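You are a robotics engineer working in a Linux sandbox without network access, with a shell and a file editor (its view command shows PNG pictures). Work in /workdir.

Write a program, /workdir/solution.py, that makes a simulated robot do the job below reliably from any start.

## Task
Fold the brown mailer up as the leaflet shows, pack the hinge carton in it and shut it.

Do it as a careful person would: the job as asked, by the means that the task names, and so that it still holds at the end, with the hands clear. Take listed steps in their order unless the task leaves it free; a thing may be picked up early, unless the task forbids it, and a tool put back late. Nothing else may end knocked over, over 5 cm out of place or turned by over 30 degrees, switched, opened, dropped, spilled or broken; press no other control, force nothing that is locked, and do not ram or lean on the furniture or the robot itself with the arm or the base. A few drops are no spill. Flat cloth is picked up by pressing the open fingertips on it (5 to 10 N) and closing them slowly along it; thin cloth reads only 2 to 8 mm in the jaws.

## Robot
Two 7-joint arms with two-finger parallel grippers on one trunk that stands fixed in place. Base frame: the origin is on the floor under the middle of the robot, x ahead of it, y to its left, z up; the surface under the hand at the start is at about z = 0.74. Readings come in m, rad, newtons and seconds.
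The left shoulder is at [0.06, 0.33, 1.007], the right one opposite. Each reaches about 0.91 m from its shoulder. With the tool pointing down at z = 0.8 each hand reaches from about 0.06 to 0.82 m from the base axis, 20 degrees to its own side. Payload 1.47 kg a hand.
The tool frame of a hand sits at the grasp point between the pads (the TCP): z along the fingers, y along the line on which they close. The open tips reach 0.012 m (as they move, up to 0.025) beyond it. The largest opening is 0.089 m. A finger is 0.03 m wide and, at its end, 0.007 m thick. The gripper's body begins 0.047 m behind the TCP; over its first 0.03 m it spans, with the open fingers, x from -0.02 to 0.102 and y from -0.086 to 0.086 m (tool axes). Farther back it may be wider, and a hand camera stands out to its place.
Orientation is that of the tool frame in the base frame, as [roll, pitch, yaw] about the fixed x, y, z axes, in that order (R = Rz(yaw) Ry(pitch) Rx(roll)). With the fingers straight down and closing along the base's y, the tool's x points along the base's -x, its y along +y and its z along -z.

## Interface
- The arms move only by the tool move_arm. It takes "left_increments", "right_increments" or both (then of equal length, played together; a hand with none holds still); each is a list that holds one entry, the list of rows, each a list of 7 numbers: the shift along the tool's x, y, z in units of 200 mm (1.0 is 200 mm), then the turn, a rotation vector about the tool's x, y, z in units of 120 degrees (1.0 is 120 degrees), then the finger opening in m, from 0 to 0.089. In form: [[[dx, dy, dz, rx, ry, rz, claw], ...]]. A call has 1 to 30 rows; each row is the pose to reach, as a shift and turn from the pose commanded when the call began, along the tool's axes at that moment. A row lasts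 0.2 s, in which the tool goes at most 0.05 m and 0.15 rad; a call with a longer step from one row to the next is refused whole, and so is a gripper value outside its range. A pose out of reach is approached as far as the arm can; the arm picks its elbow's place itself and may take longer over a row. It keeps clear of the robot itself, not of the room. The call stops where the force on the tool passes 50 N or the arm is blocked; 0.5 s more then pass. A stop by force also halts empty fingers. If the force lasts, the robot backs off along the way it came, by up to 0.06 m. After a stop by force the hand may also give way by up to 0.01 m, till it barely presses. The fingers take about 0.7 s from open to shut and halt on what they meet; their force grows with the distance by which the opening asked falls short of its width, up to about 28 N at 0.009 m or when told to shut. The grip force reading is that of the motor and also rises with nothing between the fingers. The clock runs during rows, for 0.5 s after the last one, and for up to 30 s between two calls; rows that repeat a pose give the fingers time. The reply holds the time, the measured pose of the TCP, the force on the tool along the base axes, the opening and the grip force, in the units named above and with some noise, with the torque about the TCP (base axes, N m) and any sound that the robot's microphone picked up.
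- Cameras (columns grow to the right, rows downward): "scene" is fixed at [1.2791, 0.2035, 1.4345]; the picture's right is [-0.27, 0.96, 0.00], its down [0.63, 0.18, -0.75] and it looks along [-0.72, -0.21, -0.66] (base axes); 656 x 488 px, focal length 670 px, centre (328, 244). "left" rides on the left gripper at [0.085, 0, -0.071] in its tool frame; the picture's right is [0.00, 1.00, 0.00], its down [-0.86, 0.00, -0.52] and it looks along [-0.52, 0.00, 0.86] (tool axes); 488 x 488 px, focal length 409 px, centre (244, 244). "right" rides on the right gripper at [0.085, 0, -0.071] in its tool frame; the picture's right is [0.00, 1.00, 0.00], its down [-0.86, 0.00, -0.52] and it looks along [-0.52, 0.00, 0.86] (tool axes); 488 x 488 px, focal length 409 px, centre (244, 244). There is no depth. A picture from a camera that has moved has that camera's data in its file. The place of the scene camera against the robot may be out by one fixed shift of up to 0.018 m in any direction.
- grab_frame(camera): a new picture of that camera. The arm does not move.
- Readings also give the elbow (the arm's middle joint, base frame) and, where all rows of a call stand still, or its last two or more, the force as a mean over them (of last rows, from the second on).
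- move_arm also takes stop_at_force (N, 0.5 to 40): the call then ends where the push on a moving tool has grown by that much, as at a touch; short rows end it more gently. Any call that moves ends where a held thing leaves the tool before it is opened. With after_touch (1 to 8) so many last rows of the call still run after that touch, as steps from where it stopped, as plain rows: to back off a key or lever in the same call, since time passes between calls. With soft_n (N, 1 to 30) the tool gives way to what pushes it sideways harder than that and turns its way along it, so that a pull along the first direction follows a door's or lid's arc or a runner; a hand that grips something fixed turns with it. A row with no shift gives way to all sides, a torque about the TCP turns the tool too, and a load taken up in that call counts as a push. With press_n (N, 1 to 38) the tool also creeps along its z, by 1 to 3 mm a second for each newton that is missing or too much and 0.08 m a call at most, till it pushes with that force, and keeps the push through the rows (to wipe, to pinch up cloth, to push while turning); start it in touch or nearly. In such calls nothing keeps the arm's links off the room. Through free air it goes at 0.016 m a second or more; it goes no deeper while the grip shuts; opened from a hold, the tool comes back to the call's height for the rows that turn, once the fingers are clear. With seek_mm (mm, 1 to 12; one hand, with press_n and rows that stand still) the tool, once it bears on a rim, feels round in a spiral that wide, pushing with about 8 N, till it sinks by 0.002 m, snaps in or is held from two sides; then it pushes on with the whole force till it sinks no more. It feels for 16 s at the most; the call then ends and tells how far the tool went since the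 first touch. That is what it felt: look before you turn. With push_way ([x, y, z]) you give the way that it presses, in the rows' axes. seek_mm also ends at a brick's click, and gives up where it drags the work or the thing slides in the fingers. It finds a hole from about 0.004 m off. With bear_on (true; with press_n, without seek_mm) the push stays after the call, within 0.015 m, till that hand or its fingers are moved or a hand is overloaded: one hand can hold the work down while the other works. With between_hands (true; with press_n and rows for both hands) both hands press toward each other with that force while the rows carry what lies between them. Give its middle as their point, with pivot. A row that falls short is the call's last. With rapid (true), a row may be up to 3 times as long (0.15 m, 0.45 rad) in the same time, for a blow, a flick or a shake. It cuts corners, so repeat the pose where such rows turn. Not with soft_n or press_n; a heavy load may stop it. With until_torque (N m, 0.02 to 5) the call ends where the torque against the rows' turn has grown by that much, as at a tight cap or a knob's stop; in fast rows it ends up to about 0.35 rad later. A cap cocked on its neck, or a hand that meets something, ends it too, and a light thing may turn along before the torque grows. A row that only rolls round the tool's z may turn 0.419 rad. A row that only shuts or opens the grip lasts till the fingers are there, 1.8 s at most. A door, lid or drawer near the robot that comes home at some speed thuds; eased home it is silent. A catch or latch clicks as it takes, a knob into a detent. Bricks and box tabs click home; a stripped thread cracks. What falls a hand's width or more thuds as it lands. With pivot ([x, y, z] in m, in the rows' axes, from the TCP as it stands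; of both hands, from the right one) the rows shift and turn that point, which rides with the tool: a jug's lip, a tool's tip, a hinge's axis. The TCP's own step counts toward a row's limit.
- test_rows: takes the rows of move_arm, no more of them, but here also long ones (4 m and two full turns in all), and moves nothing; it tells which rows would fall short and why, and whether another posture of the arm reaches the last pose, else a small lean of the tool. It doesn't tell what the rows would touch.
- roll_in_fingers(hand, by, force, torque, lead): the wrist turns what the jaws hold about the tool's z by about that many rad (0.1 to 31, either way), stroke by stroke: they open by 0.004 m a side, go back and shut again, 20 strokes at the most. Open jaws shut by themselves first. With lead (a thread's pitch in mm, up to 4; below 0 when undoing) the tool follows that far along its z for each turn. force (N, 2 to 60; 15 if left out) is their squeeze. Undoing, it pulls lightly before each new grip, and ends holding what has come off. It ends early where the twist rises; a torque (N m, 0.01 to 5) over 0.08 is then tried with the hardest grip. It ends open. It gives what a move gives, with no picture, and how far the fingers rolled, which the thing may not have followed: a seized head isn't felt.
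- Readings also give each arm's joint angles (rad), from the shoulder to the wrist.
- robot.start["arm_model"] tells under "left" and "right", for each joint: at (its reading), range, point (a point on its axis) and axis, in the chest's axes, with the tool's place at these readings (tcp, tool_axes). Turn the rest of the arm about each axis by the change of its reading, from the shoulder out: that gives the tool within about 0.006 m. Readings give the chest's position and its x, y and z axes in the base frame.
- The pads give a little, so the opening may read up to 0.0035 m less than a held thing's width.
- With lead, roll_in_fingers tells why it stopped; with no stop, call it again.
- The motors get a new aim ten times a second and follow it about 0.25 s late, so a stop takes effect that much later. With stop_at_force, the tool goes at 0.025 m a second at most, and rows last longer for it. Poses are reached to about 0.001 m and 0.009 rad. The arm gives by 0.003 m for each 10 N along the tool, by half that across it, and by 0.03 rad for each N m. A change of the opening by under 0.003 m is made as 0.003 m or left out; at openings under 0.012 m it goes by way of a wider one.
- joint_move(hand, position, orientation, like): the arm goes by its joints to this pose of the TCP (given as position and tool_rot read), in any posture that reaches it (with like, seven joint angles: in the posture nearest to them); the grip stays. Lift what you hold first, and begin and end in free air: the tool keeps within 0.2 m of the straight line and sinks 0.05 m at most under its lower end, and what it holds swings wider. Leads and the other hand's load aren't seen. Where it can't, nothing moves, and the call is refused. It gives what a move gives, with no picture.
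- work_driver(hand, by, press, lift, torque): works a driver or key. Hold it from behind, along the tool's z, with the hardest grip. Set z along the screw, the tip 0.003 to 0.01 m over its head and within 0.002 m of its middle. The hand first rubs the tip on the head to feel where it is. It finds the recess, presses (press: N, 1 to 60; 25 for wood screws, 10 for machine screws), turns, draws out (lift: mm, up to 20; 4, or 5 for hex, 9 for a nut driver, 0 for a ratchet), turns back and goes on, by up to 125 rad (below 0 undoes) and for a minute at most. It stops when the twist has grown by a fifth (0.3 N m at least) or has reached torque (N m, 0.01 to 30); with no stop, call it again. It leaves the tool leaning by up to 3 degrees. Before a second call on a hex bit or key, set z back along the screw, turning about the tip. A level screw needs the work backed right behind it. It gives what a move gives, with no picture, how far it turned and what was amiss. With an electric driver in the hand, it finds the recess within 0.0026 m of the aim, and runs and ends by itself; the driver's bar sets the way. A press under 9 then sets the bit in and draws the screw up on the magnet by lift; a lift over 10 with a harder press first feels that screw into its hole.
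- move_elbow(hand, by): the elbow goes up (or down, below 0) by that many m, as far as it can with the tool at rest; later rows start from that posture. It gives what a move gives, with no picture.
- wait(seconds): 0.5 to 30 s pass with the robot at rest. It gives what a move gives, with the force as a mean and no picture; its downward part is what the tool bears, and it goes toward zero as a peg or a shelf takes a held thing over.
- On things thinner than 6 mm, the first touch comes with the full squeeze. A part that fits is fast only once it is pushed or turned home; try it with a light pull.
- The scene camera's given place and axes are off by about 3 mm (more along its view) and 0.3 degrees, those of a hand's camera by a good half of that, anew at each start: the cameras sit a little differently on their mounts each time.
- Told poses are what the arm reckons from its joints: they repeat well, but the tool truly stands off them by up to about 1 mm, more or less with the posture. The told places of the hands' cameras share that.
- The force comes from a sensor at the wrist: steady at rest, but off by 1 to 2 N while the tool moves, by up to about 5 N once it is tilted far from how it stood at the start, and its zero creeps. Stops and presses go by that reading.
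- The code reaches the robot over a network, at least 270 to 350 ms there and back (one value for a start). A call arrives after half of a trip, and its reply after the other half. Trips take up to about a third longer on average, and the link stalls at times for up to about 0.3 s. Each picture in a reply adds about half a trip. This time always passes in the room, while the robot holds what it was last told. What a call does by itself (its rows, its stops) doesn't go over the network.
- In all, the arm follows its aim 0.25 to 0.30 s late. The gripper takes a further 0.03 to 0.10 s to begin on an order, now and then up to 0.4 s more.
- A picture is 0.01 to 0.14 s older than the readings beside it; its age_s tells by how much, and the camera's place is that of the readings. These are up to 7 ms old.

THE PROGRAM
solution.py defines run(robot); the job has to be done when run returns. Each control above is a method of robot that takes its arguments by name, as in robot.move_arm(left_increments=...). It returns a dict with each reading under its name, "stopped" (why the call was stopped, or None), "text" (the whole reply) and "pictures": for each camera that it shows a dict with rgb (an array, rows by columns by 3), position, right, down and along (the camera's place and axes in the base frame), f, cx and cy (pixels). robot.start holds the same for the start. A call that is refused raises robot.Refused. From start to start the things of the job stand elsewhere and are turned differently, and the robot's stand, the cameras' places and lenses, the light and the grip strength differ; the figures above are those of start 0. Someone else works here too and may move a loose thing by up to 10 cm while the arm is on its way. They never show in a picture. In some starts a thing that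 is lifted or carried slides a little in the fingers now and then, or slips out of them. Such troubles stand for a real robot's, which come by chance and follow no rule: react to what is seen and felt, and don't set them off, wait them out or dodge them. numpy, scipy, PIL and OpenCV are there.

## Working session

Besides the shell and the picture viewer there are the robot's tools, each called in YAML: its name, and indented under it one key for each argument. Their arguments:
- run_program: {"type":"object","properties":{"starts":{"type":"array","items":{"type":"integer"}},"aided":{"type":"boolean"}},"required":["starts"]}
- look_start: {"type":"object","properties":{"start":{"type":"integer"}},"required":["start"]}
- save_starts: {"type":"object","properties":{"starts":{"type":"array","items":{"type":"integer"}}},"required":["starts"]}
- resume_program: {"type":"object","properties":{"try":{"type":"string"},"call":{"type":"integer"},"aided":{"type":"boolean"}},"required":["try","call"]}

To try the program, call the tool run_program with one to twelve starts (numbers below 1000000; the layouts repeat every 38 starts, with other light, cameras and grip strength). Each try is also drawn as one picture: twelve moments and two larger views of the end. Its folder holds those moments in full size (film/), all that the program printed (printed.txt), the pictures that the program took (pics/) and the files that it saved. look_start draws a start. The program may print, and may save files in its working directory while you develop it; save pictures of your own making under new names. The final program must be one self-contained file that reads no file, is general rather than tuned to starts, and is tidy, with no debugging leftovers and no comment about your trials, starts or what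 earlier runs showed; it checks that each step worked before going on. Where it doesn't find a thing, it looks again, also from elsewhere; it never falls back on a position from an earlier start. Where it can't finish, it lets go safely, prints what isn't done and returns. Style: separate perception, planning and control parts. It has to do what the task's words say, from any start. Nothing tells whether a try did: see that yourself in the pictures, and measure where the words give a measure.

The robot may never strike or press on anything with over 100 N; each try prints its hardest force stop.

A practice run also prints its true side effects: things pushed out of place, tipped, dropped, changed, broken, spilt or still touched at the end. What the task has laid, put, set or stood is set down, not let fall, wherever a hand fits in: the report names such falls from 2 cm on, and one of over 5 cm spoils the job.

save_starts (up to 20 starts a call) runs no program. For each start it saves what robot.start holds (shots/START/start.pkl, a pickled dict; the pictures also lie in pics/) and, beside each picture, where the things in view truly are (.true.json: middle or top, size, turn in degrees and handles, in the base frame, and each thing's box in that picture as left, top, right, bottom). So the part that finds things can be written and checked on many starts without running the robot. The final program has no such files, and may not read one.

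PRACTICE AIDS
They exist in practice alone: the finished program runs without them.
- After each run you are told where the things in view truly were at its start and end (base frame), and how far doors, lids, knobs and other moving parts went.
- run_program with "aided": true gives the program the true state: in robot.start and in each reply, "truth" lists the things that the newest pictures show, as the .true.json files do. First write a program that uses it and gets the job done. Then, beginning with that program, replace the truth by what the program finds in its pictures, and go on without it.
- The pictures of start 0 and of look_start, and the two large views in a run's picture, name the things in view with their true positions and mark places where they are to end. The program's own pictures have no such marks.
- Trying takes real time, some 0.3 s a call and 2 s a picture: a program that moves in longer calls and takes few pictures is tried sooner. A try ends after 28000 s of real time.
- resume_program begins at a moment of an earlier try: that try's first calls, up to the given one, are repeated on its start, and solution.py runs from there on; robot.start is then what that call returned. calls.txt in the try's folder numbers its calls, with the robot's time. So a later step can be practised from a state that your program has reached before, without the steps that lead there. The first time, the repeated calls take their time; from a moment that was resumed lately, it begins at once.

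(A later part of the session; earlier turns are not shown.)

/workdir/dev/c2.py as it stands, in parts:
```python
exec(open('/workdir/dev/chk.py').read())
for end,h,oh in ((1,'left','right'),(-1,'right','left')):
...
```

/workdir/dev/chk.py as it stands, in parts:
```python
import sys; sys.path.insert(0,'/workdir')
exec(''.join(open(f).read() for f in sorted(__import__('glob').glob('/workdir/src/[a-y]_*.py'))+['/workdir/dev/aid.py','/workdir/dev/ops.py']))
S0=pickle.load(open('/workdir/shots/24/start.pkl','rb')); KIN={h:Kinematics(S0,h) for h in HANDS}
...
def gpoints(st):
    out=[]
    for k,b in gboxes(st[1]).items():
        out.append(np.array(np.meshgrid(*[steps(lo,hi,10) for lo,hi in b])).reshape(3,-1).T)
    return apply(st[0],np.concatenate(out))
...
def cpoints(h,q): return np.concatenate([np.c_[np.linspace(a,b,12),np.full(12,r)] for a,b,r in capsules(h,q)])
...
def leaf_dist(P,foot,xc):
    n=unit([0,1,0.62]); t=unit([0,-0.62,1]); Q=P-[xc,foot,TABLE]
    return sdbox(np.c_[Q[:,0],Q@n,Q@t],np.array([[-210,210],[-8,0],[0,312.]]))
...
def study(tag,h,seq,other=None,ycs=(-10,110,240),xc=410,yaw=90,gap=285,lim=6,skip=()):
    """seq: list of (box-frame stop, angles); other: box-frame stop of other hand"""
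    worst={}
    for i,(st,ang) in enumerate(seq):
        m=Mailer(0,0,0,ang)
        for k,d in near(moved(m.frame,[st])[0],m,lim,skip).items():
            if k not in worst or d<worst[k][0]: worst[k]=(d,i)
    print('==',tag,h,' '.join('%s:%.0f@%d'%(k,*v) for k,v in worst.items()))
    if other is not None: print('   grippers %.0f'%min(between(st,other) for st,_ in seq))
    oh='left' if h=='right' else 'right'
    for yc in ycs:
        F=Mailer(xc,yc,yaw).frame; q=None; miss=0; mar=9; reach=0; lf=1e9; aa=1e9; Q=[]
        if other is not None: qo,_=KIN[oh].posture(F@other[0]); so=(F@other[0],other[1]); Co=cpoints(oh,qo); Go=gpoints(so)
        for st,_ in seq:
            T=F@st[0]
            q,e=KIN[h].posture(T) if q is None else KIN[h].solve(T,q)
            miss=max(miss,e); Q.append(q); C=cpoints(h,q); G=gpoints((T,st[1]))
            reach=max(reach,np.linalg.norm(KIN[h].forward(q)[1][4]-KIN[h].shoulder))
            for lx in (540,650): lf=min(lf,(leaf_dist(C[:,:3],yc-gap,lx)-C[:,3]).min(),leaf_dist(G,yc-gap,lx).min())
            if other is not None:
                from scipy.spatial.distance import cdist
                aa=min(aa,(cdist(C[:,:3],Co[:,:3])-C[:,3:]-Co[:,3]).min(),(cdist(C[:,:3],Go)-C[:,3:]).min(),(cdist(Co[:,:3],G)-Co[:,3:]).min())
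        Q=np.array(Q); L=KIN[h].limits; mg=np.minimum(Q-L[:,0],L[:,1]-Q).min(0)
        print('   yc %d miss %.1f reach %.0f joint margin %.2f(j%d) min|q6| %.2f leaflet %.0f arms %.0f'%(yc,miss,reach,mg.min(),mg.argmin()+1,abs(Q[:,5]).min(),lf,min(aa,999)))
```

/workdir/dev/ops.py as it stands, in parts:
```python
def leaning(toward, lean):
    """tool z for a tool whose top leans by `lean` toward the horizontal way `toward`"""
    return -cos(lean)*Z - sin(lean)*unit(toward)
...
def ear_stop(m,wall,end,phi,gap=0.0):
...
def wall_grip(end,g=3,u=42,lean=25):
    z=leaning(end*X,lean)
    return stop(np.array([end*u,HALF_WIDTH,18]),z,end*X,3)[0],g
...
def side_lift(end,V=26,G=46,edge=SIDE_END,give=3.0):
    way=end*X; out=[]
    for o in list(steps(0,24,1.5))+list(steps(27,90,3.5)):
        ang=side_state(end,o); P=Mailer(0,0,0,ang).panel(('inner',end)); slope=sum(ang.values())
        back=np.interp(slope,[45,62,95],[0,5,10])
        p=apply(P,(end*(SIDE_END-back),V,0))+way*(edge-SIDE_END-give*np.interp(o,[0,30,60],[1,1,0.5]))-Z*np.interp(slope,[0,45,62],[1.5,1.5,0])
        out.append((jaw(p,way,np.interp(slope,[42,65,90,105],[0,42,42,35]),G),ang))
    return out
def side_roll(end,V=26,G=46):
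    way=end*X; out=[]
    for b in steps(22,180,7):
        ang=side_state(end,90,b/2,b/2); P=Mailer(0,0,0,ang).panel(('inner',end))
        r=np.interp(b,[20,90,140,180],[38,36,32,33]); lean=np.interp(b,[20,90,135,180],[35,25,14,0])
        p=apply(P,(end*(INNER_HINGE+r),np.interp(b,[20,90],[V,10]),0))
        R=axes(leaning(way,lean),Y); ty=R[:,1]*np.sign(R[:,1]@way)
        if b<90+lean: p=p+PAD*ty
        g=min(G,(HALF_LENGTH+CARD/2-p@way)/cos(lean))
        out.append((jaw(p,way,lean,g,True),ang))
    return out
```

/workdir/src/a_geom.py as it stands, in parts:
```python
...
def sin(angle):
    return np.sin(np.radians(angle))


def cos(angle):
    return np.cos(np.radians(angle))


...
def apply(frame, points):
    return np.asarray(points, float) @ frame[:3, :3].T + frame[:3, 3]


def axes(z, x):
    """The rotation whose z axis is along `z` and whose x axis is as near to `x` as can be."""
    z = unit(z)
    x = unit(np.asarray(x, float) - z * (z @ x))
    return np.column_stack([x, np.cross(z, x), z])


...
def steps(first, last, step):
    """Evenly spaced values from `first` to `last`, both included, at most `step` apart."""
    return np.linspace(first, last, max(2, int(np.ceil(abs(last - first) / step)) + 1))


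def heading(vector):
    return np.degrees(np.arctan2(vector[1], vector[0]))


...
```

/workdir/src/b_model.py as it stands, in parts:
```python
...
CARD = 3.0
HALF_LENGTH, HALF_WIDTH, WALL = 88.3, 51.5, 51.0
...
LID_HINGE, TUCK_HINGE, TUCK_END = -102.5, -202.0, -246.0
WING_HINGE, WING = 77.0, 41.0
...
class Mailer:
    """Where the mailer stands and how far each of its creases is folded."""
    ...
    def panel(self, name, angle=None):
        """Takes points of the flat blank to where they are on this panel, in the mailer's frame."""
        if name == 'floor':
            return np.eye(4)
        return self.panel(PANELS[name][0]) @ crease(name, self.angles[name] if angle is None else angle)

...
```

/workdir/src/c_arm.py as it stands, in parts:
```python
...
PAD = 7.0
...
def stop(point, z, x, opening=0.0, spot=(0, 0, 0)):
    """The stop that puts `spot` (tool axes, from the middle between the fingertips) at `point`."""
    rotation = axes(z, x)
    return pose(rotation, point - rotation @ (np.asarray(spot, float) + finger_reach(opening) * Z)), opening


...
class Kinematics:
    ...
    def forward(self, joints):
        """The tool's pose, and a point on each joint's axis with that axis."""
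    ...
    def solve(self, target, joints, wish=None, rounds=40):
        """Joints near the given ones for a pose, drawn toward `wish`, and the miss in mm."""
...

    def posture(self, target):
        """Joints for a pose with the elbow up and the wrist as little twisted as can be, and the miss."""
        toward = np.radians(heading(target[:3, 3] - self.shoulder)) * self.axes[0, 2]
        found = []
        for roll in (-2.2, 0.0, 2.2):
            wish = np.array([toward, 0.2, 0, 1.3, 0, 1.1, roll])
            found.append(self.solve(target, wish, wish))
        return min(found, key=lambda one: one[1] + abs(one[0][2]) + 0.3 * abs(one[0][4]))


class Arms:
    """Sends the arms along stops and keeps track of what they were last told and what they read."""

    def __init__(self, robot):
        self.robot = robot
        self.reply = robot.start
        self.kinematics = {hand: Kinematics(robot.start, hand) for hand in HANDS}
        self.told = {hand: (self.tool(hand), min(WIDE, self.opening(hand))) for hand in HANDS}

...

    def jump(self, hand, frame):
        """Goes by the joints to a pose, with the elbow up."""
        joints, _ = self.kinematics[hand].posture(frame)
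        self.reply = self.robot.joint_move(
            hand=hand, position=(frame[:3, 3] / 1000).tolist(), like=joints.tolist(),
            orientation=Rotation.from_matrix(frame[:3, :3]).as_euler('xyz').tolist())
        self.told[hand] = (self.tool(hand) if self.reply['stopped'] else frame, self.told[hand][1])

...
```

```bash
cd /workdir
python - <<'EOF'
import re
s=open('/workdir/src/c_arm.py').read()
old=s[s.index("    def posture(self, target):"):s.index("class Arms:")]
new='''    def postures(self, target):
        """Joints for a pose with the elbow up, one set for each way in which the wrist can be wound."""
        toward = np.radians(heading(target[:3, 3] - 200 * target[:3, 2] - self.shoulder)) * self.axes[0, 2]
        found = []
        for roll in (0.0, -2.4, 2.4):
            for twist in (0.0, -1.2, 1.2):
                wish = np.array([toward, 0.2, 0, 1.3, twist, 1.1, roll])
                joints, miss = self.solve(target, wish, wish * (1, 1, 1, 1, 0, 1, 1))
                if miss < 1 and all(abs(joints - other).max() > 0.3 for other in found):
                    found.append(joints)
        return found

    def follow(self, joints, frames):
        """The joints along poses, or None where one of them is out of reach."""
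        track = []
        for frame in frames:
            joints, miss = self.solve(frame, joints)
            if miss > 1:
                return None
            track.append(joints)
        return np.array(track)

    def margin(self, track):
        """How far the joints stay from the ends of their ranges, in rad."""
        return np.minimum(track - self.limits[:, 0], self.limits[:, 1] - track).min()

    def track(self, frames):
        """The joints along poses from the posture that suits them best, or None."""
        tracks = [self.follow(joints, frames) for joints in self.postures(frames[0])]
        tracks = [track for track in tracks if track is not None]
        return max(tracks, default=None,
                   key=lambda track: min(self.margin(track), 0.5) - 0.3 * abs(track[:, 2]).max()
                   - 0.1 * abs(track[:, 4]).max())


'''
s=s.replace(old,new)
s=s.replace('''    def jump(self, hand, frame):
        """Goes by the joints to a pose, with the elbow up."""
        joints, _ = self.kinematics[hand].posture(frame)
''','''    def jump(self, hand, frame, then=()):
        """Goes by the joints to a pose, in a posture that suits the poses to come."""
        joints = self.kinematics[hand].track([frame, *then])[0]
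''')
open('/workdir/src/c_arm.py','w').write(s)
s=open('/workdir/dev/ops.py').read()
s=s.replace("g=min(G,(HALF_LENGTH+CARD/2-p@way)/cos(lean))","g=G if b<90 else min(G,(HALF_LENGTH+CARD/2-p@way)/cos(lean))")
open('/workdir/dev/ops.py','w').write(s)
s=open('/workdir/dev/chk.py').read()
s=s[:s.index("    for yc in ycs:")]+'''    for (xc,yc,yaw,foot) in ycs:
        F=Mailer(xc,yc,yaw).frame; lf=1e9; aa=1e9
        Q=KIN[h].track([F@st[0] for st,_ in seq])
        if Q is None: print('   ',(xc,yc,yaw),'unreachable'); continue
        mo=9
        if other is not None:
            qo=KIN[oh].track([F@other[0]])
            if qo is None: print('   ',(xc,yc,yaw),'holder unreachable'); continue
            mo=KIN[oh].margin(qo); so=(F@other[0],other[1]); Co=cpoints(oh,qo[0]); Go=gpoints(so)
        reach=0
        for (st,_),q in zip(seq,Q):
            T=F@st[0]; C=cpoints(h,q); G=gpoints((T,st[1]))
            reach=max(reach,np.linalg.norm(KIN[h].forward(q)[1][4]-KIN[h].shoulder))
            for lx in (540,650): lf=min(lf,(leaf_dist(C[:,:3],foot,lx)-C[:,3]).min(),leaf_dist(G,foot,lx).min())
            if other is not None:
                from scipy.spatial.distance import cdist
                aa=min(aa,(cdist(C[:,:3],Co[:,:3])-C[:,3:]-Co[:,3]).min(),(cdist(C[:,:3],Go)-C[:,3:]).min(),(cdist(Co[:,:3],G)-Co[:,3:]).min())
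        L=KIN[h].limits; mg=np.minimum(Q-L[:,0],L[:,1]-Q).min(0)
        print('   ',(xc,yc,yaw),'reach %.0f margin %.2f(j%d) holder %.2f min|q6| %.2f leaflet %.0f arms %.0f'%(reach,mg.min(),mg.argmin()+1,mo,abs(Q[:,5]).min(),lf,min(aa,999)),Q[0])
'''
open('/workdir/dev/chk.py','w').write(s)
EOF
cat > dev/c4.py <<'EOF'
exec(open('/workdir/dev/chk.py').read())
import time
for end,h,oh in ((-1,'right','left'),(1,'left','right')):
  hold=wall_grip(-end)
  base={'front':90,'back':80,('back ear',end):90,('front ear',end):90}
  seq=[(s,base|a) for s,a in side_lift(end)[::4]+side_roll(end)[::3]]
  t=time.time()
  study('side',h,seq,hold,ycs=[(xc,foot+285,yaw,foot) for foot in (-300,-207,-50) for xc in (430,520) for yaw in (55,90,125)],lim=10)
  print(time.time()-t)
EOF
python dev/c4.py
```

```text
== side right pad+1/i-:-4@0 rib+1/i-:-0@7 pad+1/table:-2@0 rib+1/table:6@0 pad-1/table:-2@0 rib-1/table:6@0 pad-1/o-:0@16 pad-1/t-:2@16 pad-1/fe-:4@16 pad-1/be-:4@16 rib-1/o-:7@16 pad+1/fe-:9@16 linkA-1/o-:8@16 pad+1/t-:5@16 linkA+1/t-:9@16 rib-1/t-:8@16 linkA-1/t-:8@16 linkA+1/i-:9@16 pad-1/i-:9@16
   grippers 66
    (430, -15, 55) unreachable
    (430, -15, 90) reach 377 margin 0.27(j7) holder 0.65 min|q6| 1.44 leaflet 25 arms 108 [-1.3 -1.4  1.6  2.5  1.5  1.4  2.5]
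    (430, -15, 125) reach 482 margin 0.09(j7) holder 0.70 min|q6| 0.57 leaflet 50 arms 138 [ 0.2  0.4 -0.   2.2  0.   0.6  2.8]
    (520, -15, 55) unreachable
    (520, -15, 90) reach 449 margin 0.05(j2) holder 0.90 min|q6| 1.90 leaflet 25 arms 113 [-1.6 -2.   1.4  2.2  1.8  1.9  2.5]
    (520, -15, 125) reach 568 margin 0.15(j7) holder 0.55 min|q6| 0.73 leaflet 50 arms 135 [ 0.2  0.6 -0.   1.8  0.   0.7  2.7]
    (430, 78, 55) reach 512 margin 0.12(j4) holder 0.79 min|q6| 0.13 leaflet 101 arms 119 [ 0.8  0.  -0.   2.8  0.   0.4 -1.7]
    (430, 78, 90) unreachable
    (430, 78, 125) unreachable
    (520, 78, 55) unreachable
    (520, 78, 90) unreachable
    (520, 78, 125) reach 575 margin 0.05(j7) holder 0.69 min|q6| 0.78 leaflet 50 arms 140 [ 0.4  0.7 -0.   1.6  0.   0.8  2.9]
    (430, 235, 55) reach 499 margin 0.51(j4) holder 0.76 min|q6| 0.04 leaflet 101 arms 102 [ 1.1  0.3 -0.   2.3  0.   0.5 -1.5]
    (430, 235, 90) reach 512 margin 0.05(j7) holder 0.44 min|q6| 0.01 leaflet 17 arms 129 [ 0.8  0.4  0.   2.2 -0.   0.6 -2.4]
    (430, 235, 125) unreachable
    (520, 235, 55) reach 551 margin 0.69(j4) holder 1.11 min|q6| 0.03 leaflet 74 arms 106 [ 0.9  0.5  0.   2.1 -0.   0.6 -1.6]
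    (520, 235, 90) reach 571 margin 0.05(j7) holder 0.74 min|q6| 0.21 leaflet 12 arms 135 [ 0.7  0.6  0.   1.9 -0.   0.7 -2.5]
    (520, 235, 125) unreachable
2.2817718982696533
== side left pad-1/i+:-4@0 rib-1/i+:-0@7 pad+1/table:-2@0 rib+1/table:6@0 pad-1/table:-2@0 rib-1/table:6@0 pad+1/o+:0@16 pad+1/t+:2@16 pad+1/fe+:4@16 pad+1/be+:4@16 rib+1/o+:7@16 pad-1/fe+:9@16 linkA+1/o+:8@16 rib+1/t+:8@16 linkA+1/t+:8@16 pad-1/t+:5@16 linkA-1/t+:9@16 pad+1/i+:9@16 linkA-1/i+:9@16
   grippers 66
    (430, -15, 55) reach 483 margin 0.05(j7) holder 0.65 min|q6| 0.58 leaflet 321 arms 141 [ 0.3  0.4 -0.   2.1  0.   0.6  2.8]
    (430, -15, 90) unreachable
    (430, -15, 125) unreachable
    (520, -15, 55) reach 569 margin 0.10(j7) holder 0.76 min|q6| 0.74 leaflet 321 arms 138 [ 0.3  0.7 -0.   1.7  0.   0.7  2.8]
    (520, -15, 90) unreachable
    (520, -15, 125) unreachable
    (430, 78, 55) reach 485 margin 0.22(j7) holder 1.03 min|q6| 0.55 leaflet 321 arms 132 [ 0.1  0.4 -0.   2.2  0.   0.5  2.6]
    (430, 78, 90) unreachable
    (430, 78, 125) unreachable
    (520, 78, 55) reach 571 margin 0.26(j7) holder 0.30 min|q6| 0.71 leaflet 321 arms 130 [ 0.1  0.6 -0.   1.8  0.   0.7  2.6]
    (520, 78, 90) reach 427 margin 0.05(j2) holder 1.02 min|q6| 1.92 leaflet 309 arms 98 [-1.7 -2.   1.4  2.3  1.8  1.9  2.4]
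    (520, 78, 125) unreachable
    (430, 235, 55) reach 521 margin 0.56(j7) holder 0.16 min|q6| 0.56 leaflet 321 arms 116 [-0.2  0.4 -0.   2.2  0.   0.6  2.3]
    (430, 235, 90) unreachable
    (430, 235, 125) reach 232 margin 0.05(j7) holder 1.39 min|q6| 0.24 leaflet 293 arms 152 [-0.3 -0.3 -0.   3.1 -0.   0.3 -2.8]
    (520, 235, 55) reach 603 margin 0.55(j7) holder 0.77 min|q6| 0.71 leaflet 321 arms 58 [-0.2  0.6 -0.   1.8  0.   0.7  2.4]
    (520, 235, 90) unreachable
    (520, 235, 125) reach 320 margin 0.05(j7) holder 1.18 min|q6| 0.22 leaflet 291 arms 152 [-0.2 -0.  -0.   2.8  0.   0.4 -2.8]
2.265591859817505
```

```bash
cd /workdir && cat >> dev/ops.py <<'EOF'
def tuck_grip(m,end,angle,flip=1,el=0,g=3):
    P=m.panel('tuck',angle); up=-P[:3,1]
    z=-end*X*cos(el)-up*sin(el)
    return stop(apply(P,(end*50,TUCK_HINGE-26,CARD/2)),z,flip*up,3)[0],g
def wing_stop(m,end,phi,el=32,G=44,gap=0.0):
    L=m.panel('lid'); out=end*X; up=-L[:3,1]; n=L[:3,2]
    r=np.interp(phi,[0,90,160],[34,33,30])
    p=apply(L,(end*WING_HINGE,LID_HINGE-40,CARD/2))+r*(cos(phi)*out+sin(phi)*n)+(CARD/2+gap)*(sin(phi)*out-cos(phi)*n)
    if phi<90: p=p-PAD*n
    depth=(p-apply(L,(0,LID_HINGE,0)))@n
    g=G if phi<100 else min(G,depth)
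    z=-out*cos(el)-up*sin(el); R=axes(z,up)
    corner=np.array([8,0,-7])+7*(R.T@-out)+np.array([0,np.sign(R[:,1]@n)*g/2,0])
    return stop(p,z,up,g,corner),g
def close_stop(lid,tuck,r,lean,g=50):
    P=Mailer(0,0,0,{'back':90,'lid':lid,'tuck':tuck}).panel('tuck'); n=-P[:3,2]
    z=leaning(Y,lean); R=axes(z,Y); d=R.T@-n
    return stop(apply(P,(0,TUCK_HINGE-r,0)),z,Y,g,np.array([np.sign(d[0])*8,0,-7])+7*d)
def side_press(end):
    return stop(np.array([end*(HALF_LENGTH+CARD/2),15,54.2]),leaning(end*X,20),end*X,0,(-5,0,0))
EOF
cat > dev/c5.py <<'EOF'
exec(open('/workdir/dev/chk.py').read())
import sys
done={'front':90,'back':88}
for e in (1,-1): done|={('front ear',e):90,('back ear',e):90,('outer',e):90,('top',e):90,('inner',e):90}
M=lambda a:Mailer(0,0,0,a)
ops={}
for end,h in ((1,'right'),(-1,'left')):
    base={'front':90,'back':80,('back ear',end):90,('front ear',end):90}
    ops['side%+d'%end]=(h,[(s,base|a) for s,a in side_lift(end)[::4]+side_roll(end)[::3]],wall_grip(-end,u=30))
    ops['wing%+d'%end]=(h,[(wing_stop(M(done),end,p)[0],done|{'tuck':52,('wing',end):p}) for p in steps(0,160,20)],wall_grip(-end,u=30))
    w={'front':90,'back':70}
    ops['ears%+d'%end]=(h,[(ear_stop(M(w),wall,end,p),w|{(wall+' ear',end):p}) for wall in ('back','front') for p in steps(0,157,30)],wall_grip(-end,u=30))
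for flip in (1,-1):
    ops['tuck%+d'%flip]=('left',[(tuck_grip(M(done),-1,t,flip),done|{'tuck':t}) for t in steps(0,108,15)],wall_grip(1,u=30))
wi=done|{('wing',1):90,('wing',-1):90}
for end,h in ((1,'left'),(-1,'right')):
    ops['close'+h]=(h,[(close_stop(l,t,r,le),wi|{'back':90,'lid':l,'tuck':t}) for l,t,r,le in ((0,52,25,-15),(25,55,25,0),(50,70,25,15),(60,105,25,28),(70,105,22,28))],side_press(end))
for k in sys.argv[1:]:
    h,seq,hold=ops[k]
    study(k,h,seq,hold,ycs=[(xc,foot+285,yaw,foot) for foot in (-300,-180,-50) for xc in (480,) for yaw in (-65,-90,-115)],lim=6)
EOF
python dev/c5.py side+1 side-1 wing+1 wing-1 ears+1 ears-1 tuck+1 tuck-1 closeleft closeright | cut -c1-230
```

```text
== side+1 right pad-1/i+:-4@0 rib-1/i+:-0@7 pad+1/table:-2@0 pad-1/table:-2@0 pad+1/fe+:4@16 pad+1/be+:4@16 pad+1/o+:0@16 pad+1/t+:2@16 pad-1/t+:5@16
   grippers 55
    (480, -15, -65) reach 521 margin 1.14(j4) holder 0.92 min|q6| 0.67 leaflet 54 arms 143 [ 0.2  0.6  0.   1.9 -0.   0.7 -0.2]
    (480, -15, -90) reach 405 margin 0.86(j4) holder 1.13 min|q6| 0.51 leaflet 25 arms 138 [ 0.2  0.3  0.   2.3 -0.   0.5  0.2]
    (480, -15, -115) reach 370 margin 0.46(j4) holder 1.41 min|q6| 0.29 leaflet 35 arms 124 [ 0.3  0.1  0.   2.6 -0.   0.4  0.7]
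    (480, 105, -65) reach 534 margin 1.35(j2) holder 0.79 min|q6| 0.75 leaflet 54 arms 134 [ 0.4  0.7  0.   1.7  0.   0.8 -0. ]
    (480, 105, -90) reach 469 margin 0.95(j4) holder 0.99 min|q6| 0.47 leaflet 25 arms 124 [ 0.4  0.4  0.   2.1 -0.   0.6  0.4]
    (480, 105, -115) reach 440 margin 0.59(j4) holder 1.23 min|q6| 0.18 leaflet 35 arms 114 [ 0.6  0.2  0.   2.5 -0.   0.5  1. ]
    (480, 235, -65) reach 596 margin 1.15(j2) holder 0.76 min|q6| 0.86 leaflet 46 arms 122 [ 0.6  0.9 -0.   1.3  0.   0.9  0.2]
    (480, 235, -90) reach 557 margin 1.12(j4) holder 0.97 min|q6| 0.40 leaflet 25 arms 114 [ 0.7  0.6 -0.   1.8  0.   0.7  0.7]
    (480, 235, -115) reach 533 margin 0.74(j4) holder 1.18 min|q6| 0.03 leaflet 35 arms 90 [ 0.8  0.4 -0.   2.1  0.   0.6  1.2]
== side-1 left pad+1/i-:-4@0 rib+1/i-:-0@7 pad+1/table:-2@0 pad-1/table:-2@0 pad-1/fe-:4@16 pad-1/be-:4@16 pad-1/o-:0@16 pad-1/t-:2@16 pad+1/t-:5@16
   grippers 55
    (480, -15, -65) reach 386 margin 0.48(j4) holder 1.35 min|q6| 0.27 leaflet 323 arms 126 [ 0.4  0.1  0.   2.6 -0.   0.4  0.8]
    (480, -15, -90) reach 419 margin 0.88(j4) holder 1.09 min|q6| 0.50 leaflet 326 arms 141 [ 0.3  0.3  0.   2.3 -0.   0.5  0.3]
    (480, -15, -115) reach 522 margin 1.20(j4) holder 0.88 min|q6| 0.69 leaflet 314 arms 143 [ 0.3  0.6  0.   1.9 -0.   0.7 -0.2]
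    (480, 105, -65) reach 333 margin 0.45(j4) holder 1.29 min|q6| 0.35 leaflet 323 arms 141 [ 0.   0.1  0.   2.7 -0.   0.4  0.5]
    (480, 105, -90) reach 402 margin 0.81(j4) holder 1.31 min|q6| 0.50 leaflet 326 arms 143 [0.  0.3 0.  2.3 0.  0.5 0. ]
    (480, 105, -115) reach 527 margin 1.00(j4) holder 0.89 min|q6| 0.64 leaflet 314 arms 143 [ 0.1  0.5  0.   2.  -0.   0.6 -0.4]
    (480, 235, -65) reach 322 margin 0.54(j4) holder 0.96 min|q6| 0.40 leaflet 323 arms 143 [-0.3  0.1  0.   2.6 -0.   0.4  0.1]
    (480, 235, -90) reach 448 margin 0.77(j4) holder 1.05 min|q6| 0.52 leaflet 326 arms 143 [-0.3  0.3 -0.   2.3  0.   0.5 -0.3]
    (480, 235, -115) reach 559 margin 0.93(j4) holder 0.46 min|q6| 0.64 leaflet 314 arms 130 [-0.2  0.5  0.   1.9 -0.   0.7 -0.6]
== wing+1 right pad+1/w+:-2@5 rib+1/w+:-1@0 pad-1/lid:-0@5 pad-1/w+:-0@5 rib-1/lid:6@7 rib-1/w+:6@8 linkA-1/lid:5@8 linkA-1/w+:5@8
   grippers 96
    (480, -15, -65) reach 456 margin 0.44(j7) holder 0.92 min|q6| 1.26 leaflet 0 arms 180 [-0.1  0.4  0.   2.1  0.9  1.3 -2.6]
    (480, -15, -90) reach 338 margin 0.39(j7) holder 1.13 min|q6| 0.97 leaflet 16 arms 161 [ 0.   0.1  0.   2.6  1.3  1.1 -2.7]
    (480, -15, -115) reach 258 margin 0.20(j4) holder 1.41 min|q6| 1.04 leaflet 39 arms 148 [ 0.1  0.4 -0.1  3.  -0.9 -1.2 -0.3]
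    (480, 105, -65) reach 473 margin 0.54(j7) holder 0.79 min|q6| 1.12 leaflet 0 arms 158 [ 0.2  0.5  0.1  2.1  1.1  1.2 -2.5]
    (480, 105, -90) reach 373 margin 0.43(j7) holder 0.99 min|q6| 0.81 leaflet 16 arms 147 [ 0.4  0.1  0.   2.5  1.7  0.9 -2.6]
    (480, 105, -115) reach 306 margin 0.36(j4) holder 1.23 min|q6| 0.96 leaflet 35 arms 138 [ 0.6  0.5 -0.   2.8 -0.4 -1.1 -0.1]
    (480, 235, -65) reach 519 margin 0.67(j7) holder 0.76 min|q6| 1.00 leaflet 0 arms 146 [ 0.4  0.6  0.1  1.9  1.2  1.1 -2.4]
    (480, 235, -90) reach 488 margin 0.72(j6) holder 0.97 min|q6| 0.85 leaflet -45 arms 138 [ 0.6  0.7 -0.1  2.2 -1.3 -0.9  0.3]
    (480, 235, -115) reach 392 margin 0.67(j4) holder 1.18 min|q6| 0.76 leaflet 32 arms 128 [ 1.   0.5  0.   2.5 -0.2 -0.9 -0. ]
== wing-1 left pad-1/w-:-2@5 rib-1/w-:-1@0 pad+1/lid:-0@5 pad+1/w-:-0@5 rib+1/lid:6@7 rib+1/w-:6@8 linkA+1/lid:5@8 linkA+1/w-:5@8
   grippers 96
    (480, -15, -65) reach 265 margin 0.22(j4) holder 1.35 min|q6| 1.04 leaflet 315 arms 145 [ 0.3  0.4 -0.   2.9 -0.8 -1.2 -0.2]
    (480, -15, -90) reach 342 margin 0.40(j7) holder 1.09 min|q6| 0.93 leaflet 345 arms 157 [ 0.1  0.1  0.   2.6  1.4  1.  -2.7]
    (480, -15, -115) reach 457 margin 0.47(j7) holder 0.88 min|q6| 1.22 leaflet 356 arms 173 [-0.   0.4  0.1  2.1  0.9  1.3 -2.6]
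    (480, 105, -65) reach 240 margin 0.15(j4) holder 1.29 min|q6| 0.82 leaflet 315 arms 157 [ 0.  -0.3 -0.   3.   1.7  0.9 -2.7]
    (480, 105, -90) reach 340 margin 0.36(j7) holder 1.31 min|q6| 1.09 leaflet 345 arms 175 [-0.3  0.1  0.   2.6  1.1  1.2 -2.7]
    (480, 105, -115) reach 461 margin 0.39(j7) holder 0.89 min|q6| 1.36 leaflet 356 arms 187 [-0.3  0.5  0.   2.   0.7  1.5 -2.7]
    (480, 235, -65) reach 262 margin 0.30(j4) holder 0.96 min|q6| 1.04 leaflet 315 arms 174 [-0.6 -0.1 -0.   2.9  1.2  1.1 -2.7]
    (480, 235, -90) reach 382 margin 0.32(j7) holder 1.05 min|q6| 1.26 leaflet 345 arms 187 [-0.6  0.3  0.   2.4  0.8  1.4 -2.7]
    (480, 235, -115) reach 505 margin 0.32(j7) holder 0.46 min|q6| 1.53 leaflet 356 arms 187 [-0.5  0.6  0.   1.8  0.5  1.6 -2.7]
== ears+1 right pad-1/be+:-4@1 rib-1/be+:-5@1 pad+1/be+:-3@6 rib+1/be+:-0@6 pad+1/fe+:-2@10 rib+1/fe+:-0@7 pad-1/fe+:-1@11 rib-1/fe+:1@13
   grippers 55
    (480, -15, -65) reach 531 margin 0.90(j4) holder 0.92 min|q6| 0.75 leaflet 17 arms 147 [0.1 0.3 0.1 2.3 0.8 0.8 0.6]
    (480, -15, -90) reach 460 margin 0.54(j4) holder 1.13 min|q6| 0.53 leaflet 30 arms 147 [0.3 0.1 0.  2.6 1.4 0.6 0.6]
    (480, -15, -115) reach 402 margin 0.47(j4) holder 1.41 min|q6| 0.27 leaflet 44 arms 143 [0.7 0.  0.  2.7 2.4 0.3 0.3]
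    (480, 105, -65) reach 576 margin 1.00(j4) holder 0.79 min|q6| 0.74 leaflet 17 arms 147 [0.3 0.4 0.1 2.2 1.  0.7 0.7]
    (480, 105, -90) reach 513 margin 0.72(j4) holder 0.99 min|q6| 0.41 leaflet 30 arms 143 [0.6 0.2 0.1 2.4 1.6 0.4 0.7]
    (480, 105, -115) reach 457 margin 0.49(j5) holder 1.23 min|q6| 0.15 leaflet 44 arms 135 [ 1.2  0.3 -0.3  2.4  2.6  0.2  0.4]
    (480, 235, -65) unreachable
    (480, 235, -90) reach 588 margin 0.97(j7) holder 0.97 min|q6| 0.26 leaflet 30 arms 135 [0.8 0.5 0.1 2.1 1.6 0.3 0.9]
    (480, 235, -115) reach 537 margin 0.64(j7) holder 1.18 min|q6| 0.05 leaflet 44 arms 128 [ 1.5  0.6 -0.4  2.   2.2  0.1  1. ]
== ears-1 left pad+1/be-:-4@1 rib+1/be-:-5@1 pad-1/be-:-3@6 rib-1/be-:-0@6 pad-1/fe-:-2@10 rib-1/fe-:-0@7 pad+1/fe-:-1@11 rib+1/fe-:1@13
   grippers 55
    (480, -15, -65) reach 413 margin 0.53(j4) holder 1.35 min|q6| 0.23 leaflet 305 arms 141 [ 0.8  0.1 -0.   2.6  2.5  0.2  0.3]
    (480, -15, -90) reach 472 margin 0.58(j4) holder 1.09 min|q6| 0.52 leaflet 329 arms 147 [0.4 0.1 0.1 2.6 1.5 0.5 0.6]
    (480, -15, -115) reach 539 margin 0.91(j4) holder 0.88 min|q6| 0.76 leaflet 315 arms 147 [0.1 0.4 0.1 2.2 0.9 0.8 0.6]
    (480, 105, -65) reach 376 margin 0.30(j4) holder 1.29 min|q6| 0.33 leaflet 305 arms 147 [ 0.3 -0.1  0.1  2.9  2.   0.4  0.4]
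    (480, 105, -90) reach 436 margin 0.51(j4) holder 1.31 min|q6| 0.55 leaflet 329 arms 147 [-0.   0.1  0.   2.7  1.2  0.7  0.5]
    (480, 105, -115) reach 516 margin 0.90(j4) holder 0.89 min|q6| 0.76 leaflet 315 arms 147 [-0.1  0.3  0.1  2.3  0.7  0.9  0.5]
    (480, 235, -65) reach 370 margin 0.26(j4) holder 0.96 min|q6| 0.44 leaflet 305 arms 147 [-0.2 -0.1  0.   2.9  1.4  0.6  0.5]
    (480, 235, -90) reach 444 margin 0.61(j4) holder 1.05 min|q6| 0.63 leaflet 329 arms 147 [-0.4  0.2  0.   2.5  0.9  0.8  0.4]
    (480, 235, -115) reach 523 margin 1.04(j4) holder 0.46 min|q6| 0.81 leaflet 315 arms 144 [-0.4  0.4  0.   2.1  0.5  1.1  0.4]
== tuck+1 left pad+1/tuck:-0@5 pad-1/tuck:-0@7 rib-1/tuck:6@7 rib+1/tuck:6@5 body/w-:0@8 linkB-1/w-:3@8 linkC-1/w-:-1@8
   grippers 89
    (480, -15, -65) reach 261 margin 0.08(j7) holder 1.35 min|q6| 1.36 leaflet 340 arms 140 [ 0.4  0.  -0.   2.8  2.4  1.4 -3. ]
    (480, -15, -90) reach 366 margin 0.27(j7) holder 1.09 min|q6| 1.54 leaflet 360 arms 150 [ 0.1  0.3  0.   2.5  1.6  1.5 -2.8]
    (480, -15, -115) reach 494 margin 0.45(j7) holder 0.88 min|q6| 1.77 leaflet 364 arms 163 [-0.   0.6  0.1  1.9  1.2  1.8 -2.6]
    (480, 105, -65) reach 253 margin 0.14(j7) holder 1.29 min|q6| 1.49 leaflet 340 arms 150 [-0.1 -0.  -0.   2.9  1.8  1.5 -2.9]
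    (480, 105, -90) reach 377 margin 0.28(j7) holder 1.31 min|q6| 1.68 leaflet 360 arms 165 [-0.3  0.3  0.   2.4  1.3  1.7 -2.8]
    (480, 105, -115) reach 505 margin 0.42(j7) holder 0.89 min|q6| 1.92 leaflet 364 arms 180 [-0.3  0.6  0.   1.9  1.   1.9 -2.6]
    (480, 235, -65) reach 300 margin 0.19(j7) holder 0.96 min|q6| 1.63 leaflet 340 arms 164 [-0.6  0.1 -0.   2.7  1.4  1.6 -2.9]
    (480, 235, -90) reach 428 margin 0.30(j7) holder 1.05 min|q6| 1.84 leaflet 360 arms 179 [-0.6  0.4  0.   2.2  1.   1.8 -2.8]
    (480, 235, -115) reach 547 margin 0.40(j7) holder 0.46 min|q6| 2.11 leaflet 364 arms 180 [-0.5  0.7  0.   1.7  0.8  2.1 -2.7]
== tuck-1 left pad+1/tuck:-0@7 pad-1/tuck:-0@5 rib+1/tuck:6@7 rib-1/tuck:6@5 body/w-:0@6 linkB+1/w-:3@8 linkC+1/w-:-1@8
   grippers 89
    (480, -15, -65) reach 261 margin 0.34(j4) holder 1.35 min|q6| 1.36 leaflet 340 arms 140 [ 0.4  0.  -0.   2.8  2.4  1.4  0.2]
    (480, -15, -90) reach 366 margin 0.69(j4) holder 1.09 min|q6| 1.54 leaflet 360 arms 150 [0.1 0.3 0.  2.5 1.6 1.5 0.4]
    (480, -15, -115) reach 494 margin 0.65(j7) holder 0.88 min|q6| 1.77 leaflet 364 arms 163 [-0.   0.6  0.1  1.9  1.2  1.8  0.5]
    (480, 105, -65) reach 253 margin 0.28(j4) holder 1.29 min|q6| 1.49 leaflet 340 arms 150 [-0.1 -0.  -0.   2.9  1.8  1.5  0.2]
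    (480, 105, -90) reach 377 margin 0.73(j4) holder 1.31 min|q6| 1.68 leaflet 360 arms 165 [-0.3  0.3  0.   2.4  1.3  1.7  0.4]
    (480, 105, -115) reach 505 margin 0.71(j7) holder 0.89 min|q6| 1.92 leaflet 364 arms 180 [-0.3  0.6  0.1  1.9  1.   1.9  0.5]
    (480, 235, -65) reach 300 margin 0.45(j4) holder 0.96 min|q6| 1.63 leaflet 340 arms 164 [-0.6  0.1 -0.   2.7  1.4  1.6  0.3]
    (480, 235, -90) reach 428 margin 0.83(j7) holder 1.05 min|q6| 1.84 leaflet 360 arms 179 [-0.6  0.4  0.   2.2  1.   1.8  0.4]
    (480, 235, -115) reach 547 margin 0.76(j7) holder 0.46 min|q6| 2.11 leaflet 364 arms 180 [-0.5  0.7  0.   1.7  0.8  2.1  0.5]
== closeleft left pad+1/tuck:-2@4 pad-1/tuck:-2@4 pad+1/lid:4@1 pad-1/lid:4@1 pad+1/front:3@4 pad-1/front:3@4
   grippers 19
    (480, -15, -65) reach 575 margin 1.18(j4) holder 1.21 min|q6| 0.94 leaflet 275 arms 60 [ 0.9  0.2 -0.   2.  -0.3  0.9  1.5]
    (480, -15, -90) reach 627 margin 0.97(j4) holder 0.89 min|q6| 0.76 leaflet 236 arms 76 [ 0.8  0.1 -0.   2.2 -0.3  0.8  1. ]
    (480, -15, -115) unreachable
    (480, 105, -65) reach 538 margin 0.85(j4) holder 1.41 min|q6| 0.83 leaflet 275 arms 73 [ 0.7 -0.1  0.   2.3 -0.3  0.8  1.3]
    (480, 105, -90) reach 578 margin 0.71(j4) holder 1.07 min|q6| 0.69 leaflet 236 arms 90 [ 0.6 -0.2  0.   2.5 -0.2  0.7  0.8]
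    (480, 105, -115) reach 594 margin 0.64(j4) holder 0.78 min|q6| 0.62 leaflet 199 arms 93 [ 0.5 -0.3  0.   2.5 -0.   0.6  0.1]
    (480, 235, -65) reach 522 margin 0.61(j4) holder 1.24 min|q6| 0.75 leaflet 275 arms 84 [ 0.3 -0.3  0.   2.6 -0.3  0.7  1. ]
    (480, 235, -90) reach 546 margin 0.51(j4) holder 1.03 min|q6| 0.65 leaflet 236 arms 93 [ 0.3 -0.4  0.   2.6 -0.1  0.7  0.4]
    (480, 235, -115) reach 546 margin 0.51(j4) holder 0.37 min|q6| 0.65 leaflet 199 arms 87 [ 0.2 -0.4 -0.   2.6  0.1  0.7 -0.3]
== closeright right pad+1/tuck:-2@4 pad-1/tuck:-2@4 pad+1/lid:4@1 pad-1/lid:4@1 pad+1/front:3@4 pad-1/front:3@4
   grippers 19
    (480, -15, -65) reach 640 margin 0.79(j4) holder 0.68 min|q6| 0.63 leaflet 200 arms 88 [ 0.7 -0.1  0.   2.3 -0.1  0.6  0.3]
    (480, -15, -90) reach 614 margin 0.92(j4) holder 0.92 min|q6| 0.74 leaflet 201 arms 79 [ 0.8 -0.  -0.   2.2 -0.3  0.7  0.9]
    (480, -15, -115) reach 564 margin 1.08(j4) holder 1.25 min|q6| 0.91 leaflet 199 arms 58 [ 0.8  0.1 -0.   2.1 -0.3  0.9  1.4]
    (480, 105, -65) unreachable
    (480, 105, -90) unreachable
    (480, 105, -115) reach 615 margin 1.09(j2) holder 1.13 min|q6| 1.06 leaflet 120 arms 28 [ 1.   0.4 -0.   1.7 -0.3  1.1  1.5]
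    (480, 235, -65) unreachable
    (480, 235, -90) unreachable
    (480, 235, -115) unreachable
```

```bash
cd /workdir
python - <<'EOF'
import json,numpy as np
for s in range(38):
    T={}
    for c in ('scene','left','right'):
        d=json.load(open(f'/workdir/shots/{s}/pics/000_{c}.true.json'))
        for t in (d if isinstance(d,list) else d.get('things',d)): T[t['name']]=t
    m=T['brown mailer']; l=T.get('mailer leaflet'); c=T.get('hinge carton')
    oth=[(k,np.round(v['centre'][:2],2).tolist()) for k,v in T.items() if 'mailer' not in k and 'carton' not in k]
    foot=l['centre'][1]+0.097
    print(s,'m(%.0f %.0f %.0f) y-foot %.0f'%(m['centre'][0]*1e3,m['centre'][1]*1e3,(m['yaw']+360)%360-180,(m['centre'][1]-foot)*1e3),'leaf(%.0f %.0f yaw %.0f)'%(l['centre'][0]*1e3,foot*1e3,l['yaw']),'c(%.0f %.0f %.0f)'%(c['centre'][0]*1e3,c['centre'][1]*1e3,c['yaw']) if c else None,oth)
print(l,c,m,T['brown mailer lid'])
EOF
```

```text
0 m(587 49 -4) y-foot 256 leaf(550 -207 yaw 180) c(891 -143 -122) []Traceback (most recent call last):
  File "<stdin>", line 9, in <module>
TypeError: 'NoneType' object is not subscriptable
```

```bash
cd /workdir && python - <<'EOF'
import json,numpy as np
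for s in range(38):
    T={}
    for c in ('scene','left','right'):
        d=json.load(open(f'/workdir/shots/{s}/pics/000_{c}.true.json'))
        for t in (d if isinstance(d,list) else d.get('things',d)): T[t['name']]=t
    m=T['brown mailer']; l=T.get('mailer leaflet'); c=T.get('hinge carton')
    oth=[(k,np.round(v['centre'][:2],2).tolist()) for k,v in T.items() if 'mailer' not in k and 'carton' not in k]
    foot=l['centre'][1]+0.097 if l else np.nan
    print(s,'m(%.0f %.0f %.0f) y-foot %.0f'%(m['centre'][0]*1e3,m['centre'][1]*1e3,(m['yaw']+360)%360-180,(m['centre'][1]-foot)*1e3),'leaf(%.0f %.0f yaw %.0f)'%(l['centre'][0]*1e3,foot*1e3,l['yaw']) if l else None,'c(%.0f %.0f %.0f)'%(c['centre'][0]*1e3,c['centre'][1]*1e3,c['yaw']) if c else None,oth)
    if s==24: print(l,c,m,T['brown mailer lid'])
EOF
```

```text
0 m(587 49 -4) y-foot 256 leaf(550 -207 yaw 180) c(891 -143 -122) []
1 m(656 236 -24) y-foot nan None c(809 33 6) [('square brown tile', [0.51, -0.58]), ('square white tile', [0.52, -0.67]), ('small white tile', [0.42, -0.61]), ('mosaic sample', [0.71, -0.5]), ('short teal tile', [0.45, -0.68]), ('square teal tile', [0.52, -0.76]), ('short brown tile', [0.38, -0.76])]
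2 m(612 33 -6) y-foot 290 leaf(600 -257 yaw 180) c(872 -114 -47) []
3 m(590 -43 -10) y-foot 256 leaf(543 -299 yaw 179) c(761 -188 154) []
4 m(533 128 -2) y-foot 264 leaf(619 -136 yaw -176) c(812 80 30) []
5 m(514 163 -28) y-foot 263 leaf(565 -100 yaw 179) c(802 -12 -128) []
6 m(549 71 28) y-foot 271 leaf(561 -200 yaw -179) c(811 -112 -34) []
7 m(588 42 -18) y-foot 249 leaf(550 -207 yaw 180) c(813 -7 -99) []
8 m(583 188 5) y-foot 295 leaf(600 -107 yaw 180) c(824 -10 104) []
9 m(571 79 32) y-foot 280 leaf(570 -201 yaw -179) c(822 -91 -113) []
10 m(590 70 -34) y-foot 277 leaf(550 -207 yaw 180) c(792 -78 -49) []
11 m(536 232 28) y-foot 289 leaf(550 -57 yaw 180) c(860 157 -18) []
12 m(622 167 -7) y-foot nan None c(807 -29 91) [('square brown tile', [0.46, -0.64]), ('mosaic sample', [0.66, -0.55]), ('square white tile', [0.48, -0.72]), ('small white tile', [0.38, -0.66]), ('short teal tile', [0.4, -0.74]), ('square teal tile', [0.48, -0.8]), ('laying grid', [0.66, -0.76]), ('short brown tile', [0.34, -0.8])]
13 m(517 46 -20) y-foot 253 leaf(550 -207 yaw 180) c(854 -36 -166) []
14 m(636 238 -16) y-foot nan None c(797 51 160) [('mosaic sample', [0.66, -0.5]), ('square brown tile', [0.46, -0.58]), ('square white tile', [0.48, -0.67]), ('small white tile', [0.38, -0.61]), ('short teal tile', [0.4, -0.68]), ('square teal tile', [0.48, -0.76]), ('laying grid', [0.66, -0.72]), ('short brown tile', [0.34, -0.76])]
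15 m(444 98 -31) y-foot 255 leaf(550 -157 yaw 180) c(793 -10 -68) []
16 m(543 54 4) y-foot 261 leaf(550 -207 yaw 180) c(849 -90 -131) []
17 m(563 32 32) y-foot 239 leaf(550 -207 yaw 180) c(827 -32 56) []
18 m(503 88 -24) y-foot 245 leaf(550 -157 yaw 180) c(822 25 4) []
19 m(518 156 0) y-foot 263 leaf(550 -107 yaw 180) c(778 -20 -34) []
20 m(567 58 5) y-foot 265 leaf(550 -207 yaw 180) c(804 -68 -10) []
21 m(525 146 -4) y-foot 253 leaf(550 -107 yaw 180) c(766 42 168) []
22 m(590 59 -32) y-foot 265 leaf(540 -206 yaw 180) c(815 -93 -14) []
23 m(557 88 4) y-foot 295 leaf(550 -207 yaw 180) c(817 -37 -10) []
24 m(566 59 1) y-foot 266 leaf(550 -207 yaw 180) c(816 -1 -17) []
{'name': 'mailer leaflet', 'centre': [0.55, -0.304, 0.873], 'size': [0.42, 0.193, 0.265], 'yaw': 180.0, 'tilt': 0, 'foot_top_z': [0.74, 1.005], 'box': [0, 0, 221, 488]} {'name': 'hinge carton', 'centre': [0.816, -0.001, 0.753], 'size': [0.1, 0.05, 0.026], 'yaw': -17.0, 'tilt': 0, 'foot_top_z': [0.74, 0.766], 'box': [336, 357, 395, 423]} {'name': 'brown mailer', 'centre': [0.566, 0.059, 0.741], 'size': [0.176, 0.103, 0.003], 'yaw': -179.0, 'tilt': 0, 'foot_top_z': [0.74, 0.743], 'box': [395, 156, 488, 297]} {'name': 'brown mailer lid', 'centre': [0.57, -0.093, 0.741], 'moves': 'turns', 'axis': [-1.0, -0.02, 0.0], 'pivot': [0.569, -0.043, 0.741], 'now': -0.0, 'shut_open': [90.0, 0.0], 'box': [272, 169, 372, 293]}
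25 m(651 168 -33) y-foot 272 leaf(603 -104 yaw -179) c(872 34 -76) []
26 m(566 87 -12) y-foot 292 leaf(554 -205 yaw 180) c(818 -34 160) []
27 m(544 103 -9) y-foot 258 leaf(592 -155 yaw -180) c(832 -27 -33) []
28 m(496 2 -7) y-foot 259 leaf(550 -257 yaw 180) c(774 -115 -86) []
29 m(611 126 1) y-foot 283 leaf(550 -157 yaw 180) c(831 -100 158) []
30 m(613 53 -17) y-foot 260 leaf(550 -207 yaw 180) c(753 -97 38) []
31 m(615 117 -9) y-foot 267 leaf(615 -150 yaw 180) c(896 -133 -97) []
32 m(635 216 -8) y-foot 273 leaf(650 -57 yaw 180) c(865 28 -145) []
33 m(516 -19 -54) y-foot 238 leaf(550 -257 yaw 180) c(716 -169 175) []
34 m(614 223 4) y-foot 280 leaf(650 -57 yaw 180) c(850 30 144) []
35 m(592 82 7) y-foot 289 leaf(550 -207 yaw 180) c(858 -39 17) []
36 m(581 5 -5) y-foot 255 leaf(564 -250 yaw 180) c(746 -151 98) []
37 m(580 -28 -31) y-foot 274 leaf(540 -302 yaw -180) c(835 -124 145) []
```

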